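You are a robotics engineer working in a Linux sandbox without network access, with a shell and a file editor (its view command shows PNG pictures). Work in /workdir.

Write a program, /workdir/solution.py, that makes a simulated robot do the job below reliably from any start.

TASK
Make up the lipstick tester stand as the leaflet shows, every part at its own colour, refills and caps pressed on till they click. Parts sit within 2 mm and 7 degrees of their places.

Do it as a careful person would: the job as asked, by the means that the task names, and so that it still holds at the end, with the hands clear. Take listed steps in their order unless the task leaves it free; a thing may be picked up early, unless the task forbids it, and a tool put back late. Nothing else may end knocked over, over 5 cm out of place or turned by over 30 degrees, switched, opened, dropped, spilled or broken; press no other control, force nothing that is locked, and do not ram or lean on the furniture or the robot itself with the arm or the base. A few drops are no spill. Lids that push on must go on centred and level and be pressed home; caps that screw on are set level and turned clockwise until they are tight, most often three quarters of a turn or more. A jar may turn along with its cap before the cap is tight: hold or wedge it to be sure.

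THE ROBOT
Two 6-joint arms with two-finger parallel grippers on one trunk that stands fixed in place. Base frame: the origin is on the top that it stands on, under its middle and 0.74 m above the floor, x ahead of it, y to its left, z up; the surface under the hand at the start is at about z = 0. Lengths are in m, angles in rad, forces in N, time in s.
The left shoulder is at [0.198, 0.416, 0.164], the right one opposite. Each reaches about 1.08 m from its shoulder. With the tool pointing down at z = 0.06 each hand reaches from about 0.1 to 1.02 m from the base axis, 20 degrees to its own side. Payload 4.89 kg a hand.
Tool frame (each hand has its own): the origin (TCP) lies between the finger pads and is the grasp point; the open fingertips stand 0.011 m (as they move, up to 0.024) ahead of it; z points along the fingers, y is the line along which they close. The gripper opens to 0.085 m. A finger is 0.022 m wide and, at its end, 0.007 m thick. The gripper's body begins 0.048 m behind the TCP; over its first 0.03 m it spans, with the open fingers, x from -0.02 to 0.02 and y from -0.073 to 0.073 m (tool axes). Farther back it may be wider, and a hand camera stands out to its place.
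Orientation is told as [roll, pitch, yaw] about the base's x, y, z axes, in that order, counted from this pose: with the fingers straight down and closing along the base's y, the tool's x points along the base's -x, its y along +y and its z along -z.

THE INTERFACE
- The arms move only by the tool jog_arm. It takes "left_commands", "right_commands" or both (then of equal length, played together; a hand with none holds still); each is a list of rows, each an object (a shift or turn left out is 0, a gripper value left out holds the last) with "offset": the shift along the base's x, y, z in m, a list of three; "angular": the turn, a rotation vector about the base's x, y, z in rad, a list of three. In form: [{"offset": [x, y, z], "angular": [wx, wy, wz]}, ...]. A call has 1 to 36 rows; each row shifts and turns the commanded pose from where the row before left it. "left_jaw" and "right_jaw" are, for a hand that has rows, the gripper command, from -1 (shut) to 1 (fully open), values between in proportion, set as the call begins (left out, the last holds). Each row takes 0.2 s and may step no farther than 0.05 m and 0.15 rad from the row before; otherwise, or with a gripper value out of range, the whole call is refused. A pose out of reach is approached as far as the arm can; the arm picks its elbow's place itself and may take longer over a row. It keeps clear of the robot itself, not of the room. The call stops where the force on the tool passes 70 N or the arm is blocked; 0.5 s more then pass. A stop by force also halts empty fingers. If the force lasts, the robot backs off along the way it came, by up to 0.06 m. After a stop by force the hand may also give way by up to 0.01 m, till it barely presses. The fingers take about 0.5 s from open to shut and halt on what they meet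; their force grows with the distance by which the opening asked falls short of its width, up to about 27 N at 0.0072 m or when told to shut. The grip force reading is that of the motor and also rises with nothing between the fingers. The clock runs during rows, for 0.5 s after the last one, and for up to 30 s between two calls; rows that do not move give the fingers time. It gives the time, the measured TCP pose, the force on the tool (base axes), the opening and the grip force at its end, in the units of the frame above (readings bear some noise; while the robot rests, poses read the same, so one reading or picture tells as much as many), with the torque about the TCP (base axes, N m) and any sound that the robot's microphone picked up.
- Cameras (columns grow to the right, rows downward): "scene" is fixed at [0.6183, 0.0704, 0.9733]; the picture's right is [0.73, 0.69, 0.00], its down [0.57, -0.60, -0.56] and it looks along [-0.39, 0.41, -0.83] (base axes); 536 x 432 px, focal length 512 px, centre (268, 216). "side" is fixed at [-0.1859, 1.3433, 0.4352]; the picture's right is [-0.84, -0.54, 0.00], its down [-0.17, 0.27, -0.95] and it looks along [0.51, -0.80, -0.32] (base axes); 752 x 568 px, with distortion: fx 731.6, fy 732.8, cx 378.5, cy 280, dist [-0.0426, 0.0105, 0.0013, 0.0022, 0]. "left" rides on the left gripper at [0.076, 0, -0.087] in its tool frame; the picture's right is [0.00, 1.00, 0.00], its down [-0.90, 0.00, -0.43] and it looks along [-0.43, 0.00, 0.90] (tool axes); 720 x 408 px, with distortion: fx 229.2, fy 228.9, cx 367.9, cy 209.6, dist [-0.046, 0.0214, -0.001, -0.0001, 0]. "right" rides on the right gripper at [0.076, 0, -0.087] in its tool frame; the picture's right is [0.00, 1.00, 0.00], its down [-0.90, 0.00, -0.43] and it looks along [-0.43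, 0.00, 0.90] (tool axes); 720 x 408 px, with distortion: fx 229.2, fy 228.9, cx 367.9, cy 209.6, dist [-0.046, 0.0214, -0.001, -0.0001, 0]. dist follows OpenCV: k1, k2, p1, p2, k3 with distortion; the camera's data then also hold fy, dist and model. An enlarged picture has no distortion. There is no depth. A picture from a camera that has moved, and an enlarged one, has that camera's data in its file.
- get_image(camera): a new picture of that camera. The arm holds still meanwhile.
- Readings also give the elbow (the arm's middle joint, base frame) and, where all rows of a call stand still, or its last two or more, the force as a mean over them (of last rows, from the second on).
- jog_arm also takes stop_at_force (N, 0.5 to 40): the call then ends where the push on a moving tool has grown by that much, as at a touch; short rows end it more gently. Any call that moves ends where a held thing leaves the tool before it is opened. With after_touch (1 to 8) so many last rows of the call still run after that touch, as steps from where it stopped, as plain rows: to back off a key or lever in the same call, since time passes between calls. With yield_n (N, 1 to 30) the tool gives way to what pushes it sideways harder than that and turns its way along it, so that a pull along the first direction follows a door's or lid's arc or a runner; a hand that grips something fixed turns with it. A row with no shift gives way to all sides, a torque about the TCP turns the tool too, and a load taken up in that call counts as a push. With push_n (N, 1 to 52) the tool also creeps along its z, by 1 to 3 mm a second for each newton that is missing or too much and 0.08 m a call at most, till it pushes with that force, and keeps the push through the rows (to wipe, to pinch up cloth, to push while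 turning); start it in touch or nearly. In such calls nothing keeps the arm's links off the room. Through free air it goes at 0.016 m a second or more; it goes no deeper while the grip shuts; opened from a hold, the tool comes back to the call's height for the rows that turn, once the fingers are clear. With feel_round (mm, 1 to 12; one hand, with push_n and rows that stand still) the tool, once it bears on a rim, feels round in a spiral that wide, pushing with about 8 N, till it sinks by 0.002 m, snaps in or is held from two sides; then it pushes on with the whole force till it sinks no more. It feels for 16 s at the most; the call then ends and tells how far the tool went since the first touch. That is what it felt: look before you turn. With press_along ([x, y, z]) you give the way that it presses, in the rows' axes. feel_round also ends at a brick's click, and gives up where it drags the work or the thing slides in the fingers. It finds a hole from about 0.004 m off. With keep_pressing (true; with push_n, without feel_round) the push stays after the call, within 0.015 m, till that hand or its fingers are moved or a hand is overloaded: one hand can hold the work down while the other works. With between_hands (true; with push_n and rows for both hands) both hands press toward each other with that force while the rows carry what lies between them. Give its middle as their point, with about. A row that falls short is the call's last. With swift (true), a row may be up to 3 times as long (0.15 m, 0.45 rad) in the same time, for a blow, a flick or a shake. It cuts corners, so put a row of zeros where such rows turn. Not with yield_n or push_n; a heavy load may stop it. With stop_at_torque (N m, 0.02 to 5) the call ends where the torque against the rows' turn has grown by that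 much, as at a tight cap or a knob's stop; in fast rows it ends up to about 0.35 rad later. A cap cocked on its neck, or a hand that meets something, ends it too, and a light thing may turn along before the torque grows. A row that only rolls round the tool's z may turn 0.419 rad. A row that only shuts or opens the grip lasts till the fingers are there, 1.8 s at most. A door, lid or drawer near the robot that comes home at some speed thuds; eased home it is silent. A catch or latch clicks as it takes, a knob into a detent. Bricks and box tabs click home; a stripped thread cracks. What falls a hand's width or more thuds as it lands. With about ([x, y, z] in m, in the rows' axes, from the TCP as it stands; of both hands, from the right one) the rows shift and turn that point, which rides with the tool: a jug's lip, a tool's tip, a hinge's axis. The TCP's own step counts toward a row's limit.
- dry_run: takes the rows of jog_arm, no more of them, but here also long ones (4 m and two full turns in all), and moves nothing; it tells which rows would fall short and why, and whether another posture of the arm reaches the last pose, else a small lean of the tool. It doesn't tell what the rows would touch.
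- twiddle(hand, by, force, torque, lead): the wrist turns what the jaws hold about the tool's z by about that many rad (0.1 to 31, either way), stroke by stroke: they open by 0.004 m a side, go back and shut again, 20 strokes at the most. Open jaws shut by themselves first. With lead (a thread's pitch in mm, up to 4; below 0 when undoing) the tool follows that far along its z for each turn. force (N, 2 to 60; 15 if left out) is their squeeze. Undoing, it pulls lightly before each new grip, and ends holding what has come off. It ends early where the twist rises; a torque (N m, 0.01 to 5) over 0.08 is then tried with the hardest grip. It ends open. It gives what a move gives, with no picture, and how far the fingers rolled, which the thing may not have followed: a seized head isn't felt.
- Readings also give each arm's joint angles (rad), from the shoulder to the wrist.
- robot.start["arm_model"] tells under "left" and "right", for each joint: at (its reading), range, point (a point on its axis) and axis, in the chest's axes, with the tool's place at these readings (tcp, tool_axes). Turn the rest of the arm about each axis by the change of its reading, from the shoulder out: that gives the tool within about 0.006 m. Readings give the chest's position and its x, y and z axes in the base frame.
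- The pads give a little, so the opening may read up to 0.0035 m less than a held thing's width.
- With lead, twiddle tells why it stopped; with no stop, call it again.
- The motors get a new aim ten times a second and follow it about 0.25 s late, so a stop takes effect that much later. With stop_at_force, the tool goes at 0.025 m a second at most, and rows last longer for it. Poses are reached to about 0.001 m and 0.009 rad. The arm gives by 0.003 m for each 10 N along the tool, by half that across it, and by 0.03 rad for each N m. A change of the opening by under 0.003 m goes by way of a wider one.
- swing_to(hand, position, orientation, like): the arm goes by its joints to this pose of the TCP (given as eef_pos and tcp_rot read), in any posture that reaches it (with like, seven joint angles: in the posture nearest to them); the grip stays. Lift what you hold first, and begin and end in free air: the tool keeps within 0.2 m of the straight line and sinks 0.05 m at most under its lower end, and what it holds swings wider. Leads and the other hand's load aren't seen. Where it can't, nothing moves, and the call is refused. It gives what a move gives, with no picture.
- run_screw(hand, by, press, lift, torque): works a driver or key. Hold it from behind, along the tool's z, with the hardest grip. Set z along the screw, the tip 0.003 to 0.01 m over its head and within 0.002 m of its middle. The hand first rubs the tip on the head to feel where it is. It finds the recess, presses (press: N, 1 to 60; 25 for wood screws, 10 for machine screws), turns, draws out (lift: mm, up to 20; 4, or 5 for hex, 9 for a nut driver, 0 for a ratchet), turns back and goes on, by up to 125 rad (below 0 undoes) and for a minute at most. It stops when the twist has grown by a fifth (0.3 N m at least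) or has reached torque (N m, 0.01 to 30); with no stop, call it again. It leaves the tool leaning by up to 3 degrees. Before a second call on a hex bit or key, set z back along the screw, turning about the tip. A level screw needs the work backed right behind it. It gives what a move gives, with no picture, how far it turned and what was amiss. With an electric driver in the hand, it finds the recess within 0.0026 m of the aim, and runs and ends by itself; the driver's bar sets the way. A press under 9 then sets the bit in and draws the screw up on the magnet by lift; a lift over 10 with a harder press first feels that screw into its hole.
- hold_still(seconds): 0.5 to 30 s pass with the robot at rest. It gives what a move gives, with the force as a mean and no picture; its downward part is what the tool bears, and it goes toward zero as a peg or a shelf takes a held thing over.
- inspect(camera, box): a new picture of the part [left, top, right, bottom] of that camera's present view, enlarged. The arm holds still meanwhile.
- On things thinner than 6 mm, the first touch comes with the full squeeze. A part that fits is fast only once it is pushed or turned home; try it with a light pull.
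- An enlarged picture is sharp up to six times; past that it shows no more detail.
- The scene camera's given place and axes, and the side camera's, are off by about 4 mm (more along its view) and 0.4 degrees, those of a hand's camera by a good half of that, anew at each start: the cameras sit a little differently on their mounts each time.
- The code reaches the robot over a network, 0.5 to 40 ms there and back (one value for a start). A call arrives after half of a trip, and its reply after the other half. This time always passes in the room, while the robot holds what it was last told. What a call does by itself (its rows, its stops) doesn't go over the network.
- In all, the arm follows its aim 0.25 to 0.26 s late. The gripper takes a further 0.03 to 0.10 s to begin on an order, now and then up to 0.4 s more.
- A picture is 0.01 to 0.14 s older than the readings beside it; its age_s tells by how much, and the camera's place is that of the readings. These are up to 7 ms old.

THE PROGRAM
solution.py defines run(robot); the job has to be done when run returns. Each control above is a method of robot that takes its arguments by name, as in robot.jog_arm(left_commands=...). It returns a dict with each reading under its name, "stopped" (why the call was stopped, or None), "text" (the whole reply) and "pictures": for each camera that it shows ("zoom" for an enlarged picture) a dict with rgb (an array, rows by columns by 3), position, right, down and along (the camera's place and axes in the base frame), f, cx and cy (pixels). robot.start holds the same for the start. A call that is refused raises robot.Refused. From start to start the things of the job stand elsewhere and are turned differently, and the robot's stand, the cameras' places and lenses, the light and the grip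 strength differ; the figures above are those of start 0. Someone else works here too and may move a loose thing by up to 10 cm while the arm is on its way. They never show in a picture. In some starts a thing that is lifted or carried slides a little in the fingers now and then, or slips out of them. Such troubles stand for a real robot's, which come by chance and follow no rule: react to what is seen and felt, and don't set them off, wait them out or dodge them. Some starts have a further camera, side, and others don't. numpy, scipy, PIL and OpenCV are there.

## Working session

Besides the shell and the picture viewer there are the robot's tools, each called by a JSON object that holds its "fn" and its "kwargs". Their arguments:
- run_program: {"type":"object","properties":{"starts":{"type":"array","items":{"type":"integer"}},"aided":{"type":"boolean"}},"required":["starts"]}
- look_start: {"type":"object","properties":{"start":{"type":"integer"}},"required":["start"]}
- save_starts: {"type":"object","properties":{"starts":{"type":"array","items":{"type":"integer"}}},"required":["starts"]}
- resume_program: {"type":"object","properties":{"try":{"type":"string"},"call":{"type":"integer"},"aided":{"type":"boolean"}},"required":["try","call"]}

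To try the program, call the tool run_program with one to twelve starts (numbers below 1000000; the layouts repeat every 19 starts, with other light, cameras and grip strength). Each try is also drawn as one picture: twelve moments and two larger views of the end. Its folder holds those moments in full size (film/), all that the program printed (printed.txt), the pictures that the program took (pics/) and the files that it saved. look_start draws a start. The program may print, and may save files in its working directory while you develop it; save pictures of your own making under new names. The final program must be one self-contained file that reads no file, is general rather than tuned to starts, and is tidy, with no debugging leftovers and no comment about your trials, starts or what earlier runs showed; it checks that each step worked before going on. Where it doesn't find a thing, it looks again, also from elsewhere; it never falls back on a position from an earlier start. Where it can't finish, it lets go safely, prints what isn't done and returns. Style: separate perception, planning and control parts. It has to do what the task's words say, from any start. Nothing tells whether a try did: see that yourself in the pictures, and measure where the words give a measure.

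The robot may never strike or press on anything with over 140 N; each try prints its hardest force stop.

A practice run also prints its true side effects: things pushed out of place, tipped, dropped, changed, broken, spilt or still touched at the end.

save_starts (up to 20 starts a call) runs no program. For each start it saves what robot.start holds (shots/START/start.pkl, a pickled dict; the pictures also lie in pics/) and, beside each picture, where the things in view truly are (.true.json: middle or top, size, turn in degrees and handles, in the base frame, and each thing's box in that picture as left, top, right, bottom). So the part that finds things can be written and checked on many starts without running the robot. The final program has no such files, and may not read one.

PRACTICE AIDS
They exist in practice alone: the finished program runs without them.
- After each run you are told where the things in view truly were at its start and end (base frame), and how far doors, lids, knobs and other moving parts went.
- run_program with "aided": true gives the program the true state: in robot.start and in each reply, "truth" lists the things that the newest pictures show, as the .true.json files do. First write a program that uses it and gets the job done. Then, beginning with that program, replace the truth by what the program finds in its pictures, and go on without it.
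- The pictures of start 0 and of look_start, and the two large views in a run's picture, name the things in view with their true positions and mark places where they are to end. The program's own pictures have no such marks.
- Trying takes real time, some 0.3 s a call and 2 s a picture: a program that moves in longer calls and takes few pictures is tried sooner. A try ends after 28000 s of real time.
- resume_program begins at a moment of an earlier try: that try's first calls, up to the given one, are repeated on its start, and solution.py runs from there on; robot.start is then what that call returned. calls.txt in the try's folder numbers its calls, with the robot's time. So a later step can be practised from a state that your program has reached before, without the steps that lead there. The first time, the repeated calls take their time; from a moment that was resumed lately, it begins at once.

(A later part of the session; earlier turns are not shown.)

```bash
cd /workdir && cat src/c_see.py
```

```text
# ======================================================================================
# Perception
# ======================================================================================

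WOOD = np.exp([0.17, 0.0, -0.29])


def ramp(x, start, end):
    return np.clip((x - start) / (end - start), 0, 1)


def band(x, low, high, soft):
    return ramp(x, low - soft, low + soft) * ramp(x, high + soft, high - soft)


class Camera:
    """The hand camera: its seat on the tool and its colour balance, both learnt from its pictures."""

    def __init__(self, picture, tool):
        self.told = self.offset = given_axes(picture).T @ (picture["position"] - origin(tool))
        self.mount, self.twist = axes(tool).T @ given_axes(picture), np.zeros(3)
        self.gain = np.ones(3, np.float32) / 120

    def balance(self, views):
        """Scales the channels so that the wooden table gets one fixed colour."""
        pixels = np.concatenate([v.rgb[:v.rgb.shape[0] // 2:3, ::3].reshape(-1, 3) for v in views]) + 1.0
        warmth = np.log(pixels[:, 0] / pixels[:, 2])
        wood = (warmth > 0.2) & (pixels.sum(1) > 150)
        for _ in range(3):
            wood = (abs(warmth - np.median(warmth[wood])) < 0.12) & (pixels.sum(1) > 150)
        self.gain = np.float32(WOOD / np.median(pixels[wood] / pixels[wood, 1:2], 0) / np.median(pixels[wood, 1]))


def given_axes(picture):
    u, _, v = np.linalg.svd(np.array([picture["right"], picture["down"], picture["along"]]).T)
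    return u @ v


class View:
    """A picture of the hand camera, free of distortion, with soft maps of what each pixel shows."""

    def __init__(self, picture, tool, opening, camera, arm=()):
        self.tool, self.opening, self.camera, self.arm, self.given = tool, opening, camera, arm, given_axes(picture)
        self.lens = np.array([[picture["f"], 0, picture["cx"]], [0, picture.get("fy", picture["f"]), picture["cy"]], [0, 0, 1]])
        self.rgb, self.maps, self.found = np.ascontiguousarray(picture["rgb"]), {}, {}
        if "dist" in picture:
            self.rgb = cv2.undistort(self.rgb, self.lens, np.array(picture["dist"], float))
        self.size = np.array(self.rgb.shape[1::-1])

    @property
    def eye(self):
        return origin(self.tool) + self.given @ self.camera.offset

    @property
    def matrix(self):
        """Takes a point, counted from the eye, to homogeneous pixels."""
        return self.lens @ (self.given @ cv2.Rodrigues(self.camera.twist)[0]).T

    def project(self, points):
        p = (points - self.eye) @ self.matrix.T
        return p[..., :2] / np.maximum(p[..., 2:], 1e-3)

    def scale(self, point):
        """Pixels per metre at a point."""
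        return self.lens[0, 0] / max((point - self.eye) @ self.matrix[2], 1e-3)

    def faces(self, points):
        return ((points - self.eye) @ self.matrix[2]).min() > 0.01

    def rays(self, pixels):
        return unit(np.c_[pixels, np.ones(len(pixels))] @ np.linalg.inv(self.matrix).T)

    def on_level(self, pixels, height):
        rays = self.rays(pixels)
        return self.eye + rays * ((height - self.eye[2]) / np.minimum(rays[:, 2], -1e-3))[:, None]

    def sample(self, name, points):
        """A map's values at points of the room; 0 outside the picture."""
        pixels = self.project(points)
        return ndimage.map_coordinates(self.bytes(name), [pixels[..., 1], pixels[..., 0]], np.float32, order=1) / 255

    def behind_hand(self, points):
        to_tool = np.linalg.inv(self.tool)
        eye, points = carry(to_tool, self.eye[None])[0], carry(to_tool, points)
        return np.any([solid.hides(eye, points, 0.001) for solid in hand_solids(self.opening)[1:]], 0)

    def shows(self, point):
        """Whether a point is in the picture, with neither the hand nor the arm before it."""
        sight = np.linspace(self.eye, point, 20)
        return ((point - self.eye) @ self.matrix[2] > 0.05 and self.sample("open", point[None])[0] > 0.5
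                and all(segment_distance(sight, a, b).min() > 0.75 * radius for a, b, radius in self.arm))

    def balanced(self):
        return cv2.GaussianBlur(np.float32(self.rgb), (0, 0), 0.6) * self.camera.gain

    def bytes(self, name):
        if not self.maps:
            self.maps = {name: np.uint8(255 * np.clip(values, 0, 1) + 0.5) for name, values in self.make_maps()}
        return self.maps[name]

    def __getitem__(self, name):
        return self.bytes(name) * np.float32(1 / 255)

    def make_maps(self):
        """For each pixel: how clear of the hand it is, how light, and how like each paint."""
        mask = np.ones(self.rgb.shape[:2], np.float32)
        for solid in hand_solids(self.opening):
            corners = carry(self.tool, solid.points)
            if self.faces(corners):
                cv2.fillConvexPoly(mask, cv2.convexHull(np.int32(self.project(corners))), 0)
        r, g, b = cv2.split(self.balanced())
        total = r + g + b + 0.1
        hue, strength, light = np.degrees(np.arctan2(b - g, r - g)), np.hypot(b - g, r - g) / total, total / 3
        colours = {
            "red": band(hue, -14, 7, 2) * ramp(strength, 0.17, 0.26),
            "orange": band(hue, -38, -15, 2) * ramp(strength, 0.16, 0.22),
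            "pink": band(hue, -2, 26, 3) * band(strength - 0.1 * ramp(hue, 6, 10) * ramp(strength, 0.2, 0.3), 0.09, 0.27, 0.025),
            "purple": band(hue, 27, 80, 3) * ramp(strength, 0.06, 0.11)}
        yield from colours.items()
        yield "any", np.max(list(colours.values()), 0)
        yield "open", mask
        yield "light", light / 2
        yield "gold", band(hue, -75, -40, 2) * ramp(strength, 0.15, 0.19)
        yield "table", band(hue, -68, -42, 3) * band(strength, 0.075, 0.15, 0.012) * ramp(light, 0.25, 0.35)
        yield "grey", ramp(strength, 0.085, 0.06)
        yield "pale", ramp(strength, 0.08, 0.06) * ramp(light, 0.5, 0.7)
        yield "brown", band(hue, -44, -12, 3) * band(strength, 0.055, 0.18, 0.015) * ramp(light, 0.75, 0.6)

    def patches(self, colour):
        """The middle pixels of the patches of one colour."""
        if colour not in self.found:
            mask = cv2.morphologyEx(np.uint8(self[colour] > 0.5), cv2.MORPH_OPEN, np.ones((3, 3), np.uint8))
            _, _, stats, middles = cv2.connectedComponentsWithStats(mask)
            self.found[colour] = middles[1:][stats[1:, 4] >= 12]
        return self.found[colour]


class Window:
    """The part of a view round one thing, in which its shape is drawn and held against the picture."""

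    def __init__(self, view, thing, margin=0.008):
        self.view, self.scale = view, view.scale(thing.middle)
        pixels = view.project(thing.corners)
        low = np.clip(pixels.min(0) - margin * self.scale, 0, view.size - 2).astype(int)
        high = np.clip(pixels.max(0) + margin * self.scale, low + 2, view.size).astype(int)
        self.step = max(1.0, np.sqrt(np.prod(high - low)) / 45)
        count = np.maximum((high - low) / self.step, 1).astype(int)
        xs, ys = (a + (np.arange(n) + 0.5) * (b - a) / n - 0.5 for a, b, n in zip(low, high, count))
        self.pixels = np.stack(np.meshgrid(xs, ys), -1).reshape(-1, 2)

        def cut(name):
            part = np.float32(view.bytes(name)[low[1]:high[1], low[0]:high[0]]) / 255
            return cv2.resize(part, count.tolist(), interpolation=cv2.INTER_AREA).ravel()
        self.table, self.open = cut("table"), cut("open")
        self.seen = {s.side: cut(thing.colour if s.side == "colour" else s.side) for s in SHAPES[thing.kind] if s.side != "clear"}
        self.weight = np.sqrt(np.clip(sum(self.seen.values()) + self.table, 0.2 * self.open, 1))

    def outside(self, points):
        """Signed distance of each pixel from the outline of a convex solid, in pixels."""
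        hull = cv2.convexHull(np.float32(self.view.project(points)))[:, 0]
        sides = np.roll(hull, -1, 0) - hull
        normals = unit(np.stack([sides[:, 1], -sides[:, 0]], -1))
        return (self.pixels @ normals.T - dot(hull, normals)).max(1)

    def draw(self, kind, pose, blur):
        """How much of each pixel each paint covers."""
        solids = [(carry(pose, solid.points), solid.side) for solid in SHAPES[kind]]
        solids.sort(key=lambda solid: -abs((solid[0].mean(0) - self.view.eye) @ pose[:3, 2]))
        cover = {paint: 0.0 for _, paint in solids}
        for points, paint in solids:
            inside = np.clip(0.5 - self.outside(points) / (1.5 * self.step + blur * self.scale), 0, 1)
            cover = {p: c * (1 - inside) + inside * (p == paint) for p, c in cover.items()}
        return cover

    def mismatch(self, kind, pose, blur):
        cover = self.draw(kind, pose, blur)
        terms = [self.weight * (cover[paint] - seen) * (0.6 if paint == "gold" else 1) for paint, seen in self.seen.items()]
        return np.concatenate(terms + [0.4 * self.table * cover.get("clear", 0)])

    def likeness(self, thing, whole=True):
        """About 1 where the picture shows just this thing (or its painted end) at this pose, 0 or less where it does not."""
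        cover = self.draw(thing.kind, thing.pose, 0)
        seen = dict(self.seen, clear=1 - np.maximum(self.table, sum(self.seen.values())))
        end = SHAPES[thing.kind][-1]
        filled = {paint: (c * seen[paint]).sum() / ((c * np.maximum(self.open, seen[paint])).sum() + 3) for paint, c in cover.items()}
        rim = band(self.outside(carry(thing.pose, end.points)) / self.scale, 0.0015, 0.005, 0.0005)
        spill = (rim * seen[end.side]).sum() / (rim.sum() + 3)
        return (0.3 * filled[end.side] + 0.7 * min(filled.values()) if whole else filled[end.side]) - spill

    def table_round(self, thing):
        """The share of bare table in the band round the thing's outline."""
        rim = self.outside(thing.corners) > 0.002 * self.scale
        return (rim * self.table).sum() / (rim.sum() + 3)


def nudged(thing, change):
    """The thing's pose after a shift and a turn about its middle (six numbers)."""
    spin = cv2.Rodrigues(change[3:])[0]
    return frame(thing.middle + change[:3] + spin @ (origin(thing.pose) - thing.middle), spin @ axes(thing.pose))


def freedoms(thing, names):
    """Unit moves of about a millimetre: along x, y and z, round the upright (w), and the thing's two tilts (t)."""
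    arm = 0.07 if thing.kind in ("sign", "stand", "rack") else 0.025
    moves = {"x": [np.r_[X, 0 * X]], "y": [np.r_[Y, 0 * X]], "z": [np.r_[Z, 0 * X]],
             "w": [np.r_[0 * X, Z / arm]], "t": [np.r_[0 * X, thing.pose[:3, k] / arm] for k in (0, 1)]}
    return 0.001 * np.array([move for name in names for move in moves[name]])


def fit_shape(thing, views, free, blurs=(0.004, 0.002, 0.001, 0.0, 0.0)):
    """Moves a thing until its drawn shape covers what the views show; also scores the match."""
    windows = [Window(view, thing) for view in views]
    for blur in blurs:
        moves = freedoms(thing, free) if isinstance(free, str) else free
        errors = np.array([np.concatenate([w.mismatch(thing.kind, nudged(thing, move), blur) for w in windows])
                           for move in [0 * moves[0], *(0.3 * moves)]])
        slope = (errors[1:] - errors[0]) / 0.3
        square = slope @ slope.T
        step = -np.linalg.solve(square + (0.01 * np.trace(square) / len(moves) + 1e-6) * np.eye(len(moves)), slope @ errors[0])
        thing = replace(thing, pose=nudged(thing, np.clip(1.3 * step, -4, 4) @ moves))
    scores = sorted((w.likeness(thing) for w in windows), reverse=True)
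    return replace(thing, score=float(np.mean(scores[:max(2, len(scores) - 2)])))


def colour_spots(views, colour):
    """Points in the room at which patches of one colour from several views meet, each with those views."""
    owner = np.concatenate([np.full(len(v.patches(colour)), k) for k, v in enumerate(views)])
    rays = np.concatenate([v.rays(v.patches(colour)) for v in views])
    eyes = np.array([v.eye for v in views])[owner]
    a, b = np.triu_indices(len(rays), 1)
    cross = np.cross(rays[a], rays[b])
    reach = dot(np.cross(eyes[b] - eyes[a], rays[b]), cross) / np.maximum(dot(cross, cross), 1e-9)
    points = eyes[a] + reach[:, None] * rays[a]
    good = (norm(cross) > 0.2) & (abs(dot(eyes[b] - eyes[a], unit(cross))) < 0.007) & (reach > 0.08) & (abs(points[:, 2] - 0.05) < 0.055)
    points, pairs = points[good], np.c_[a, b][good]
    votes = np.clip(1.5 - norm(np.cross(points[:, None] - eyes, rays)) / 0.007, 0, 1)
    unused, spots = np.ones(len(rays), bool), []
    while unused[pairs].all(1).any():
        best = np.argmax((votes @ unused) * unused[pairs].all(1))
        used = np.union1d(np.flatnonzero((votes[best] > 0.3) & unused), pairs[best])
        across = np.eye(3) - rays[used, :, None] * rays[used, None, :]
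        point = np.linalg.solve(across.sum(0), np.einsum("nij,nj->i", across, eyes[used]))
        spots.append((point, sorted({views[k] for k in owner[used]}, key=lambda v: norm(v.eye - point))))
        unused[used] = False
    return spots


def best_views(views, point, count=5):
    """The nearest views that have a free sight of a point."""
    return sorted((v for v in views if v.shows(point)), key=lambda v: -v.scale(point))[:count]


def swatch_middles(pose):
    return carry(pose, np.array([(slot_x(k), SWATCH_Y, STAND_TOP) for k in range(4)]))


def stand_likeness(poses, views, colours=None):
    """How well the views show the stand, with its row of swatches on a dark top, at each of these poses."""
    inner = np.array([square(0.008, 0.004, slot_x(k), SWATCH_Y) + STAND_TOP * Z for k in range(4)])
    gaps = np.array([(slot_x(k - 0.5), SWATCH_Y, STAND_TOP) for k in range(5)])
    top = np.array([(x, y, STAND_TOP) for x in np.linspace(-0.09, 0.09, 5) for y in (-0.01, 0.015, 0.044)])
    scores = []
    for view in views:
        swatches = np.mean([view.sample(colours[k] if colours else "any", carry(poses, inner[k])).mean(-1) for k in range(4)], 0)
        wrong = view.sample("any", carry(poses, gaps)).mean(-1) + view.sample("table", carry(poses, top)).mean(-1)
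        scores.append(swatches - wrong)
    return np.sort(scores, 0)[-4:].mean(0)


def find_stand(views, colours=None):
    """The stand, and the colours of its swatches from one end to the other."""
    poses = []
    for view in views:
        marks = [(colour, point) for colour in COLOURS for point in view.on_level(view.patches(colour), STAND_TOP)]
        for (colour, a), (other, b) in itertools.permutations(marks, 2):
            steps = int(round(norm(b - a) / PITCH))
            if colour != other and 1 <= steps <= 3 and abs(norm(b - a) - steps * PITCH) < 0.004:
                for first in range(4 - steps):
                    if not colours or (colours[first], colours[first + steps]) == (colour, other):
                        poses.append(standing(a, bearing(b - a)) @ frame((-slot_x(first), -SWATCH_Y, -STAND_TOP)))
    if not poses:
        return None, colours
    scores = stand_likeness(np.array(poses), views, colours)
    stand = Thing("stand", "", poses[scores.argmax()], scores.max())
    shares = np.array([sum(v.sample(colour, swatch_middles(stand.pose)) for v in views) for colour in COLOURS])
    order = max(itertools.permutations(range(4)), key=lambda p: shares[p, range(4)].sum())
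    return (stand if stand.score > 0.35 else None), colours or [COLOURS[k] for k in order]


class Grid:
    """Square cells over a part of the table."""

    def __init__(self, low, high, cell):
        self.low, self.cell = np.array(low[:2], float), cell
        self.shape = tuple(int(n) for n in np.ceil((np.array(high[:2]) - self.low) / cell))[::-1]

    def cells(self, points):
        return (points[..., :2] - self.low) / self.cell

    def point(self, row, column):
        return np.r_[self.low + self.cell * np.array([column, row]), 0]

    def warp(self, view, image, height):
        """A view's map as it lies on the level plane at this height."""
        plane = view.matrix @ np.c_[self.cell * X, self.cell * Y, np.r_[self.low, height] - view.eye]
        warped = cv2.warpPerspective(image, plane, self.shape[::-1], flags=cv2.INTER_LINEAR | cv2.WARP_INVERSE_MAP)
        depth = plane[2, 0] * np.arange(self.shape[1]) + plane[2, 1] * np.arange(self.shape[0])[:, None] + plane[2, 2]
        return warped * (depth > 0.03)


TABLE_GRID = Grid((-0.25, -0.6), (0.85, 1.2), 0.003)


def find_sign(views):
    """The header sign: a pale upright plate in a brown holder."""
    brown = np.sort([TABLE_GRID.warp(v, v["brown"], 0.012) for v in views], 0)[-3:].mean(0)
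    smooth = cv2.GaussianBlur(np.float32(brown), (0, 0), 7)
    peaks = np.argwhere((smooth == ndimage.maximum_filter(smooth, 25)) & (smooth > 0.1))
    plate = np.array([(x, 0, z) for x in np.linspace(-0.064, 0.064, 5) for z in (0.03, 0.06, 0.092)])
    ledge = np.array([(x, y, 0.012) for x in np.linspace(-0.068, 0.068, 5) for y in (-0.012, 0.012)])
    signs = []
    for peak in sorted(peaks, key=lambda p: -smooth[tuple(p)])[:6]:
        centre = TABLE_GRID.point(*peak)
        near = best_views(views, centre + 0.05 * Z, 6)
        if len(near) < 2:
            continue
        yaw, far, aside = (a.ravel() for a in np.meshgrid(np.radians(np.arange(0, 180, 4)), np.linspace(-0.05, 0.05, 11), np.linspace(-0.016, 0.016, 9)))
        poses = standing(centre + SIGN_FOOT * Z + far[:, None] * heading(yaw) + aside[:, None] * heading(yaw + np.pi / 2), yaw)
        pale = np.mean([(v.sample("pale", carry(poses, plate)) - v.sample("table", carry(poses, plate))).mean(1) for v in near], 0)
        held = np.mean([v.sample("brown", carry(poses, ledge)).mean(1) for v in near], 0)
        best = np.argmax(pale + 2 * held)
        sign = fit_shape(Thing("sign", "", poses[best]), near, "xyw")
        signs.append(replace(sign, score=min(sign.score, 2 * held[best])))
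    return max((sign for sign in signs if sign.score > 0.15), key=lambda sign: sign.score, default=None)
```

```bash
cd /workdir && cat src/d_fine.py
```

```text
class Edges:
    """Points on the visible edges of a thing in one view, each with the place where the picture has that edge."""

    def __init__(self, thing, view, reach, others=()):
        self.view = view
        eye = carry(np.linalg.inv(thing.pose), view.eye[None])[0]
        points, ways, inward, paints = [], [], [], []
        for solid in OUTLINES[thing.kind]:
            for start, end, into in solid.edges(eye):
                count = int(np.clip(norm(end - start) / 0.0015, 12 if thing.kind == "sign" and start[1] != end[1] else 1, 24))
                for share in (np.arange(count) + 1) / (count + 1):
                    points.append(start + share * (end - start))
                    ways.append(unit(end - start))
                    inward.append(into)
                    paints.append((solid.side or solid.ends).replace("colour", thing.colour))
        points, ways, inward, paints = map(np.array, (points, ways, inward, paints))
        places = carry(thing.pose, points)
        pixels = view.project(places)
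        keep = ((pixels > 4) & (pixels < view.size - 5)).all(1) & ~view.behind_hand(places) & (places[:, 2] > -0.003)
        for solid in SHAPES[thing.kind] if thing.kind == "refill" else ():
            keep &= ~solid.hides(eye, points, -0.0002)
        for other in others:
            keep &= ~other.hides(view.eye, places, 0.001)
        if thing.kind == "refill":
            keep &= points[:, 2] < 0.054
        self.points, self.paints, pixels, places = points[keep], paints[keep], pixels[keep], places[keep]
        self.ways = ways[keep]
        way, into = (view.project(places + 1e-4 * v[keep] @ axes(thing.pose).T) - pixels for v in (ways, inward))
        self.normals = unit(way)[:, ::-1] * (1, -1)
        self.normals *= np.where(dot(self.normals, into) > 0, -1, 1)[:, None]
        self.scale = view.scale(thing.middle)
        self.search(pixels, unit(way), norm(into) > 0, max(reach * self.scale, 1.5))

    def search(self, pixels, ways, sided, reach):
        """Looks along each normal for the strongest step that has the right paint on its inner side."""
        steps = np.arange(-np.ceil(reach) - 3, np.ceil(reach) + 3.1, 0.5)
        line = pixels[:, None] + steps[:, None] * self.normals[:, None]

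        def along_normals(image):
            strips = [cv2.remap(image, np.float32(line + side * ways[:, None]), None, cv2.INTER_LINEAR,
                                borderMode=cv2.BORDER_REPLICATE) for side in (-1.5, 0, 1.5)] if len(line) else [line[..., 0]]
            return np.mean(strips, 0)
        slope = ndimage.gaussian_filter1d(np.atleast_3d(along_normals(self.view.balanced())), 1.5, axis=1, order=1)
        strength = 2 * norm(slope)
        liking = np.ones_like(strength)
        for paint in set(self.paints[sided]) & {*COLOURS, "any", "pale"}:
            rows = sided & (self.paints == paint)
            cover = along_normals(self.view[paint])[rows]
            liking[rows, 5:-5] = 0.1 + np.clip(cover[:, :-10] - cover[:, 10:], 0, 1)
        peaks = (strength >= np.roll(strength, 1, 1)) & (strength >= np.roll(strength, -1, 1)) & (abs(steps) <= reach)
        merit = peaks * np.sqrt(strength) * liking * np.exp(-(steps / reach) ** 2)
        rows, best = np.arange(len(pixels)), np.clip(merit.argmax(1), 1, len(steps) - 2)
        before, here, after = (strength[rows, best + k] for k in (-1, 0, 1))
        offsets = steps[best] + 0.25 * np.clip((after - before) / np.maximum(2 * here - before - after, 1e-6), -1, 1)
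        self.targets = pixels + offsets[:, None] * self.normals
        self.trust = np.where(np.isin(self.paints, ("gold", "clear")), 0.4, 1.0)
        self.weights = self.trust * ramp(here, 0.008, 0.03) * np.minimum(liking[rows, best] + 0.1, 1) * (merit[rows, best] > 0)

    def errors(self, pose):
        """Distances from the thing's edges at this pose to those found, in units of their likely error."""
        return dot(self.view.project(carry(pose, self.points)) - self.targets, self.normals) / (0.3 + 0.00012 * self.scale)


def solve(errors, weights, count, priors):
    """Robust least squares for a few unknowns near zero, each held loosely by its prior spread."""
    x = np.zeros(count)
    base = errors(x)
    slope = np.array([errors(0.1 * step) - base for step in np.eye(count)]) / 0.1
    for softness in (6, 4, 2.5, 1.5, 1.5, 1.5):
        w = weights / (1 + ((base + x @ slope) / softness) ** 2)
        x = -np.linalg.solve((slope * w) @ slope.T + np.diag(np.broadcast_to(priors, count) ** -2.0), (slope * w) @ base)
    return x


def fit_edges(thing, views, free, others=(), reaches=(0.002, 0.0012, 0.0007), stiffness=0.0):
    """Moves a thing until its edges lie on those in the views; its score is the share of them that do.

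    A stiffness, one for each freedom, holds it near to where it began.
    """
    moved = 0.0
    for reach in reaches:
        found = [Edges(thing, view, reach, others) for view in views]
        moves = freedoms(thing, free) if isinstance(free, str) else free

        def errors(x):
            return np.concatenate([edges.errors(nudged(thing, x @ moves)) for edges in found] + [0.1 * (moved + x)])
        weights = np.concatenate([edges.weights for edges in found])
        step = solve(errors, np.r_[weights, 100 * np.broadcast_to(stiffness, len(moves))], len(moves), 2.0)
        score = (weights * (abs(errors(step)[:len(weights)]) < 2)).sum() / (sum(edges.trust.sum() for edges in found) + 3)
        thing, moved = replace(thing, pose=nudged(thing, step @ moves), score=float(score)), moved + step
    return thing


def calibrate(camera, stand, views, others=()):
    """Finds the camera's true seat on the hand from views of the stand at rest; gives the stand's pose too."""
    for reach in (0.005, 0.003, 0.002, 0.001, 0.001):
        found = [Edges(stand, view, reach, others) for view in views]
        moves, offset, twist = freedoms(stand, "xyw"), camera.offset, camera.twist

        def errors(x):
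            camera.offset, camera.twist = offset + 0.001 * x[3:6], twist + 0.002 * x[6:]
            pose = nudged(stand, x[:3] @ moves)
            seat = np.r_[(camera.offset - camera.told) / 0.002, camera.twist / 0.004]
            return np.concatenate([edges.errors(pose) for edges in found] + [seat])
        step = solve(errors, np.concatenate([edges.weights for edges in found] + [np.full(6, 8.0)]), 9, 10.0)
        errors(step)
        stand = replace(stand, pose=nudged(stand, step[:3] @ moves))
    return stand


def find_rack(views):
    """The white rack for refills, if there is one."""
    sight = sum(TABLE_GRID.warp(v, v["open"], HEIGHT["rack"]) for v in views)
    white = np.float32(sum(TABLE_GRID.warp(v, v["pale"] * v["open"], HEIGHT["rack"]) for v in views) / np.maximum(sight, 2))
    spot = cv2.blur(white, (25, 25)) - 1.5 * cv2.blur(white, (61, 61))
    peaks = np.argwhere((spot == ndimage.maximum_filter(spot, 31)) & (spot > 0.15))
    racks = []
    for peak in sorted(peaks, key=lambda p: -spot[tuple(p)])[:3]:
        centre = TABLE_GRID.point(*peak)
        near = best_views(views, centre)
        for yaw in np.radians([0, 30, 60]) if near else ():
            rack = fit_shape(Thing("rack", "", standing(centre, yaw)), near, "xyw", (0.008, 0.008, 0.005, 0.004, 0.002, 0.002, 0.0))
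            racks.append(fit_edges(rack, near[:3], "xyw", reaches=(0.005, 0.003, 0.002)))
    return max((rack for rack in racks if rack.score > 0.35), key=lambda rack: rack.score, default=None)


def floors(point, supports):
    """The heights at which a thing may rest at this place."""
    found = [0.0]
    for support in supports:
        inside = carry(np.linalg.inv(support.pose), point[None])[0, :2]
        beyond = (abs(inside) - SHAPES[support.kind][0].ring[0, :2]).max()
        found += [HEIGHT[support.kind]] * int(beyond < 0) + [RACK_FLOOR] * int(support.kind == "rack" and beyond < 0.015)
        found += [WELL_FLOOR] * int(support.kind == "stand" and any(norm(inside - (slot_x(k), WELL_Y)) < 0.012 for k in range(4)))
    return found


def settled(refill, eye, supports):
    """A refill moved along the line of sight until it rests on the nearest surface, flat if it is nearly so."""
    lowest = refill.corners[:, 2].min()
    floor = min(floors(refill.middle, supports), key=lambda floor: abs(floor - lowest))
    if abs(floor - lowest) > 0.008:
        return refill
    if abs(refill.tilt - FLAT_REFILL) < 0.22:
        way = np.sin(FLAT_REFILL) * unit(refill.pose[:3, 2] * (1, 1, 0)) + np.cos(FLAT_REFILL) * Z
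        refill = replace(refill, pose=along(refill.middle - HEIGHT["refill"] / 2 * way, way))
    sight = refill.middle - eye
    return replace(refill, pose=shifted(refill.pose, sight * (floor - refill.corners[:, 2].min()) / sight[2]))


def bore_contrast(case, views):
    """How much darker the middle of a case's mouth is than its corners, in the views that face it."""
    middle, corners = (carry(case.pose, ring + 0.0355 * Z) for ring in (circle(0.0035, 8), square(0.0088, 0.0088)))
    facing = [v for v in views if unit(v.eye - case.middle) @ case.pose[:3, 2] > 0.35]
    return np.mean([1 - np.median(v.sample("light", middle)) / max(np.median(v.sample("light", corners)), 0.025) for v in facing] or [0.12])


def body_way(point, views, paint, reach, tilts, floor):
    """The direction from a part's foot to its coloured end, read from the paint of its body, and how sure that is."""
    tilts, headings = np.meshgrid(np.radians(tilts), np.radians(np.arange(0, 360, 12)))
    ways = (np.sin(tilts)[..., None] * heading(headings) + np.cos(tilts)[..., None] * Z).reshape(-1, 3)
    share = np.mean([v.sample(paint, point - ways[:, None] * np.linspace(0.014, reach, 6)[:, None]).mean(1) for v in views], 0)
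    share *= point[2] - reach * ways[:, 2] > floor - 0.003
    return ways[share.argmax()], share.max()


def guesses(colour, point, views, floor):
    """The parts that a spot of colour may belong to."""
    foot, height = point * (1, 1, 0) + floor * Z, point[2] - floor
    found = []
    if 0.008 < height < 0.036:
        found += [Thing("case", colour, standing(foot, yaw)) for yaw in np.radians([0, 30, 60])]
    if 0.003 < height < 0.02:
        found += [Thing("case", colour, along(foot + 0.011 * Z - 0.018 * way, way)) for way in heading(np.radians([0, 45, 90, 135]))]
    if 0.034 < height < 0.06:
        found.append(Thing("cap", colour, standing(foot)))
    if -0.004 < height < 0.022:
        way, share = body_way(point, views, "grey", 0.04, [90], floor)
        found += [Thing("cap", colour, along(foot + 0.0105 * Z - 0.045 * way, way))] * int(share > 0.3)
    if -0.004 < height < 0.012:
        found.append(turned_over(Thing("cap", colour, standing(foot))))
    way, share = body_way(point, views, "gold", 0.046, [0, 20, 45, 65, 80, 95], floor)
    return found + [Thing("refill", colour, along(point - 0.05 * way, way))] * int(share > 0.25)


def posture(part):
    """The freedoms that a loose part has in the way that it stands or lies."""
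    upright = abs(part.pose[2, 2]) > 1 - 1e-9
    if part.kind == "refill" and not (upright and origin(part.pose)[2] < 0.004) and abs(part.tilt - FLAT_REFILL) > 1e-6:
        return "xyzt"
    return "xy" if part.kind in ("cap", "refill") and upright else "xyw"


def turned_over(part):
    return replace(part, pose=part.pose @ frame(HEIGHT[part.kind] * Z, DOWN))


def colour_share(part, views):
    """How much of the colour that the views show on a part's painted end is its own."""
    end = SHAPES[part.kind][-1].points
    points = carry(part.pose, (end + end.mean(0)) / 2)
    amounts = {colour: sum(v.sample(colour, points).sum() for v in views) for colour in COLOURS}
    return amounts[part.colour] / (sum(amounts.values()) + 1e-3)


def recognise(guess, views, supports):
    """Fits a guess to the views and scores it by its colours and by its edges."""
    part = fit_shape(guess, views, "xyzt" if guess.kind == "refill" else posture(guess))
    if part.score < 0.2:
        return part
    shape_score = part.score
    if part.kind == "refill" and part.tilt < 0.35:
        floor = min(floors(part.middle, supports), key=lambda floor: abs(floor - origin(part.pose)[2]))
        part = replace(part, pose=standing(part.middle * (1, 1, 0) + floor * Z))
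    part = fit_edges(part, views[:3], posture(part), reaches=(0.003, 0.002))
    if part.kind == "refill":
        part = settled(part, views[0].eye, supports)
    score = (shape_score + part.score) / 2 * ramp(colour_share(part, views), 0.1, 0.6)
    if part.kind == "case":
        part = max(part, turned_over(part), key=lambda case: bore_contrast(case, views))
        score *= 0.5 + 0.5 * ramp(bore_contrast(part, views), 0.15, 0.45)
    return replace(part, score=float(score) * (1 if part.tilt < 0.3 or part.kind == "refill" else 0.8))


def candidates(views, fixtures, supports):
    """All that may be a loose case, refill or cap in the views."""
    for colour in COLOURS:
        for point, seen_in in colour_spots(views, colour):
            if any(thing.contains(point, 0.004) for thing in fixtures):
                continue
            near, nearest = seen_in[:5], best_views(views, point, 4)
            if max(COLOURS, key=lambda name: sum(v.sample(name, point + circle(0.002, 6)).sum() for v in nearest)) != colour:
                continue
            for floor in set(floors(point, supports)) - {RACK_FLOOR}:
                for guess in guesses(colour, point, near, floor):
                    if floor or guess.kind == "refill" or max(Window(v, guess).table_round(guess) for v in near) > 0.3:
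                        yield recognise(guess, near, supports)


def find_parts(views, scene):
    """The loose cases, refills and caps that the views show: at most one of each sort, and one in each place."""
    def merit(part):
        known = scene.loose.get(part.key)
        expected = bool(known) and norm(known.middle - part.middle) < 0.008
        rejected = sum(other.key == part.key and norm(other.middle - part.middle) < 0.015 for other in scene.rejected)
        return max(part.score - 0.2 + 0.1 * expected - 0.15 * rejected, 0) ** 2

    parts = [part for part in candidates(views, scene.fixtures(), scene.supports()) if part.score > 0.25 and part.key not in scene.seated]
    keys, places, best = sorted({part.key for part in parts}), [], {}
    for part in sorted(parts, key=lambda part: -part.score):
        place = next((k for k, other in enumerate(places) if segment_distance(part.middle, *other.ends) < 0.016), len(places))
        places += [part] * (place == len(places))
        best.setdefault((place, keys.index(part.key)), part)
    merits = np.zeros((len(places), len(keys)))
    for cell, part in best.items():
        merits[cell] = merit(part)
    return [best[cell] for cell in zip(*linear_sum_assignment(merits, maximize=True)) if merits[cell] > 0]
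```

```bash
cd /workdir && cat src/e_map.py
```

```text
LEVELS = np.array([0.004, 0.015, 0.026, 0.04, 0.055, 0.07, 0.085, 0.1, 0.115])
TALL_SLOPE, WALL = 2.0, 1.0
FIRM = 60


def disc(radius):
    return cv2.getStructuringElement(cv2.MORPH_ELLIPSE, (2 * int(round(radius / TABLE_GRID.cell)) + 1,) * 2)


def footprint(points):
    """The cells of the table that lie under the hull of some points."""
    mask = np.zeros(TABLE_GRID.shape, np.uint8)
    cv2.fillConvexPoly(mask, np.int32(np.round(16 * cv2.convexHull(np.float32(TABLE_GRID.cells(points))))), 1, shift=4)
    return mask > 0


class Clutter:
    """How high things that are no part of the job may stand, carved out from where views show bare table."""

    def __init__(self, bases):
        self.bases = bases
        self.bare, self.sight = np.zeros((2, len(LEVELS)) + TABLE_GRID.shape, np.float32)

    def add(self, view, known):
        bare = np.uint8(view["table"] > 0.4)
        for thing in known:
            if view.faces(thing.corners):
                grown = thing.corners + 0.005 * unit(thing.corners - thing.middle)
                cv2.fillConvexPoly(bare, cv2.convexHull(np.int32(view.project(grown))), 1)
        bare = np.float32(cv2.erode(bare, np.ones((3, 3), np.uint8))) * view["open"]
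        for k, level in enumerate(LEVELS):
            self.bare[k] += TABLE_GRID.warp(view, bare, level)
            self.sight[k] += TABLE_GRID.warp(view, view["open"], level)

    def maps(self, holder):
        """The heights, and the mask of free table. All that lies beyond the table's far edge counts as wall."""
        free = self.bare > np.clip(0.3 * self.sight, 0.6, 2.6)
        free[:3] &= np.logical_and.accumulate(free[3::-1])[:0:-1]
        labels, _ = ndimage.label(cv2.morphologyEx(np.uint8(free[0]), cv2.MORPH_OPEN, disc(0.012)))
        table = labels == 1 + np.bincount(labels.ravel(), minlength=2)[1:].argmax()
        within = footprint(np.array([TABLE_GRID.point(*cell) for cell in np.argwhere(table)[::7]]))
        blocked = ~free[0] & (cv2.erode(np.uint8(within), disc(0.045)) > 0)
        for base in self.bases:
            blocked &= ~footprint(base + circle(0.11))
        if holder:
            blocked &= ~footprint(carry(holder.pose, square(0.086, 0.03)))
        blocked = cv2.morphologyEx(np.uint8(blocked), cv2.MORPH_OPEN, np.ones((3, 3), np.uint8))
        inward = cv2.distanceTransform(np.uint8((blocked > 0) | ~cv2.dilate(np.uint8(table), disc(0.003)).astype(bool)), cv2.DIST_L2, 3) * TABLE_GRID.cell
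        hull = np.where(free.any(0), LEVELS[free.argmax(0)], np.minimum(LEVELS[-1] + TALL_SLOPE * inward, 0.28))
        walls = np.arange(TABLE_GRID.shape[1]) > np.percentile(np.nonzero(table)[1], 99.9) + 0.02 / TABLE_GRID.cell
        return cv2.dilate(np.float32(hull * blocked + WALL * walls), disc(0.003)), table


@dataclass
class Scene:
    """All that is known of the table: the stand with the parts seated in it, the loose parts and the clutter."""
    stand: Thing
    colours: list
    clutter: np.ndarray
    table: np.ndarray
    rack: Thing = None
    holder: Thing = None
    loose: dict = field(default_factory=dict)
    seated: set = field(default_factory=set)
    rejected: list = field(default_factory=list)

    def seat(self, kind, colour):
        """A part as it stands when it is home."""
        x, y = (0, SLOT_Y) if kind == "sign" else (slot_x(self.colours.index(colour)), WELL_Y)
        return Thing(kind, colour, self.stand.pose @ frame((x, y, SEAT[kind])))

    def fixtures(self):
        return [self.stand] + [self.seat(*key) for key in sorted(self.seated)]

    def supports(self):
        return [thing for thing in (self.stand, self.rack) if thing]

    def over_seat(self, part):
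        """Whether a part stands in its seat, home or not."""
        offset = origin(part.pose) - origin(self.seat(*part.key).pose)
        return norm(offset[:2]) < 0.003 and offset[2] < MOUTH[part.kind] - SEAT[part.kind] - 0.004 and part.tilt < 0.1

    def topmost(self):
        """The seated parts that have no other seated on them."""
        above = {"case": "refill", "refill": "cap"}
        return [(kind, colour) for kind, colour in sorted(self.seated) if (above.get(kind), colour) not in self.seated]

    def note(self, parts):
        """Takes in loose parts that new views show; what was taken for clutter in their places is dropped."""
        for part in parts:
            if part.key not in self.loose and self.clutter is not None:
                self.clutter[cv2.dilate(np.uint8(footprint(part.corners)), disc(0.012)) > 0] = 0
            self.loose[part.key] = part
            if part.kind == "sign" and abs(origin(part.pose)[2] - SIGN_FOOT) < 0.002 and part.tilt < 0.1:
                self.holder = Thing("holder", "", shifted(part.pose, -SIGN_FOOT * Z))

    def things(self, but=None):
        """All known things but one part, and but the refill that this part would cover."""
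        covered = ("refill", but[1]) if but and but[0] == "cap" else None
        things = self.fixtures() + list(self.loose.values()) + [self.rack, self.holder]
        return [thing for thing in things if thing and thing.key not in (but, covered)]

    def relief(self, but=None):
        """The height of what stands on each cell of the table."""
        heights = self.clutter.copy()
        for thing in self.things(but):
            for solid in SHAPES[thing.kind]:
                points = carry(thing.pose, solid.points)
                under = footprint(points)
                heights[under] = np.maximum(heights[under], points[:, 2].max())
        return heights


def survey_scene(views, stand, colours, bases):
    """Builds the scene from views of the whole table."""
    rack, sign = find_rack(views), find_sign(views)
    scene = Scene(stand, colours, None, None, rack)
    scene.note(find_parts(views, scene) + [sign] * bool(sign))
    clutter = Clutter([base * (1, 1, 0) for base in bases])
    for view in views:
        clutter.add(view, [thing for thing in scene.things() if thing.kind not in ("sign", "holder")])
    scene.clutter, scene.table = clutter.maps(scene.holder)
    return scene


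def locate_stand(views, scene):
    """The stand wherever it may be in these views, or None."""
    stand = find_stand(views, scene.colours)[0]
    if stand:
        others = replace(scene, stand=stand).fixtures()[1:]
        stand = fit_edges(stand, best_views(views, stand.middle, 3) or views, "xyw", others, (0.005, 0.003, 0.0015))
    return stand if stand and stand.score > 0.35 else None


def hiding(scene, thing):
    """The known things that may hide some of this one."""
    return [other for other in scene.things() if other.key != thing.key and norm(other.middle - thing.middle) < 0.16]


def see_loose(part, view, scene):
    """A loose part as one close view shows it; None if it is no longer there."""
    free = posture(part)
    rough = fit_shape(part, [view], free.replace("z", "").replace("t", ""))
    seen = max((fit_edges(start, [view], free, hiding(scene, part)) for start in (part, rough)), key=lambda fit: fit.score)
    if "z" in free:
        seen = settled(seen, view.eye, scene.supports())
        seen = fit_edges(seen, [view], posture(seen).replace("z", ""), hiding(scene, part), (0.001, 0.0007))
    return seen if seen.score > 0.25 and Window(view, seen).likeness(seen, False) > 0.35 else None


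def fit_in_hand(part, view, moves, stiffness, reaches=(0.002, 0.0012, 0.0007)):
    """Fits a part between the pads, and scores it by the edges that a slide would shift."""
    part = fit_edges(part, [view], moves, (), reaches, stiffness)
    edges = Edges(part, view, 0.0012)
    telling = 0.05 + (edges.ways @ axes(part.pose).T @ view.tool[:3, 1]) ** 2
    found = np.minimum(2.5 * edges.weights, edges.trust) * np.exp(-(edges.errors(part.pose) / 3.5) ** 2)
    return replace(part, score=float(telling @ found / (telling @ edges.trust + 1)))


def see_gripped(part, view):
    """A part that the fingers have just closed on, and that still rests on its surface; None if it is not there."""
    closing = view.tool[:3, 1]
    moves = 0.001 * np.array([np.r_[closing, 0 * X], np.r_[unit(np.cross(closing, Z)), 0 * X], np.r_[Z, 0 * X]])
    fits = [fit_in_hand(replace(part, pose=nudged(part, far * moves[1])), view, moves, (10, 1, FIRM)) for far in (0, -2.5, 2.5, -5, 5, -8, 8)]
    seen = max(fits, key=lambda fit: fit.score - 20 * norm(fit.middle - part.middle))
    return seen if seen.score > 0.5 else see_held(replace(seen, score=1.0), view)


def see_held(part, view):
    """A part in the fingers: it is where it was gripped, unless the view shows clearly that it slid or swung."""
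    closing, axis = view.tool[:3, 1], part.pose[:3, 2]
    pivot, lever = np.cross(closing, part.middle - origin(view.tool)), norm(origin(part.pose) - origin(view.tool))
    moves = 0.001 * np.array([np.r_[closing, 0 * X], np.r_[axis, 0 * X], np.r_[np.cross(closing, axis), 0 * X], np.r_[pivot, closing] / lever])
    firm = fit_in_hand(part, view, moves, (10, FIRM, FIRM, FIRM), (0.001, 0.0007))
    if firm.score > max(part.score - 0.08, 0.6):
        return firm

    def best(start, move, offsets, stiffness):
        starts = (replace(start, pose=nudged(start, far * move)) for far in offsets)
        return max((fit_in_hand(start, view, moves, stiffness) for start in starts), key=lambda fit: fit.score)
    swings, loose = 3 * np.arange(-int(75 * lever), int(75 * lever) + 1), (10, 0.5, FIRM, 0.5)
    slid = best(part, moves[1], (0, -3, -6, -9, -13), (10, 0, FIRM, FIRM))
    swung = max(best(part, moves[3], swings, loose), best(slid, moves[3], swings, loose), key=lambda fit: fit.score)
    swung = best(swung, moves[1], (0, -3, 3, -6), loose)
    anyhow = best(fit_shape(part, [view], moves), moves[2], (0, -2, 2), (10, 1, 1, 1))
    seen = max(zip((firm, slid, swung, anyhow), (0, 0.08, 0.15, 0.22)), key=lambda fit: fit[0].score - fit[1])[0]
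    return seen if seen.score > 0.3 else None


def see_stand(view, scene, held=None):
    """The stand as one close view shows it: the known one if the view shows too little of it, None if it has moved."""
    others = scene.fixtures()[1:] + [held] * bool(held)

    def shown(points):
        hidden = np.any([view.behind_hand(points)] + [other.hides(view.eye, points, 0.002) for other in others], 0)
        return points[~hidden & (abs(view.project(points) - view.size / 2) < view.size / 2 - 3).all(1)]
    stand = fit_edges(scene.stand, [view], "xyw", others, (0.003, 0.0015, 0.0008))
    marks = [shown(carry(stand.pose, square(0.008, 0.004, slot_x(k), SWATCH_Y) + STAND_TOP * Z)) for k in range(4)]
    coloured = np.concatenate([view.sample(colour, points) for colour, points in zip(scene.colours, marks)])
    if len(coloured) > 2 and coloured.mean() < 0.3:
        return None
    return stand if len(coloured) > 5 and stand.score > 0.6 else scene.stand


def see_seated(key, views, scene):
    """A part as it stands in its seat, home or higher; None if the views do not show it there."""
    seat = scene.seat(*key)
    others = [other for other in scene.fixtures() if other.key != key and other.key != ("refill", seat.colour)]
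    fits = [fit_edges(replace(seat, pose=shifted(seat.pose, up * Z)), views, "xyz", others, stiffness=(20, 20, 0))
            for up in (0, 0.004, 0.008, 0.012)]
    best = max(fits, key=lambda fit: fit.score - 10 * norm(fit.middle - seat.middle))
    return best if best.score > 0.5 else None


def is_home(part, scene):
    return bool(part) and abs(part.middle - scene.seat(*part.key).middle).max() < 0.003
```

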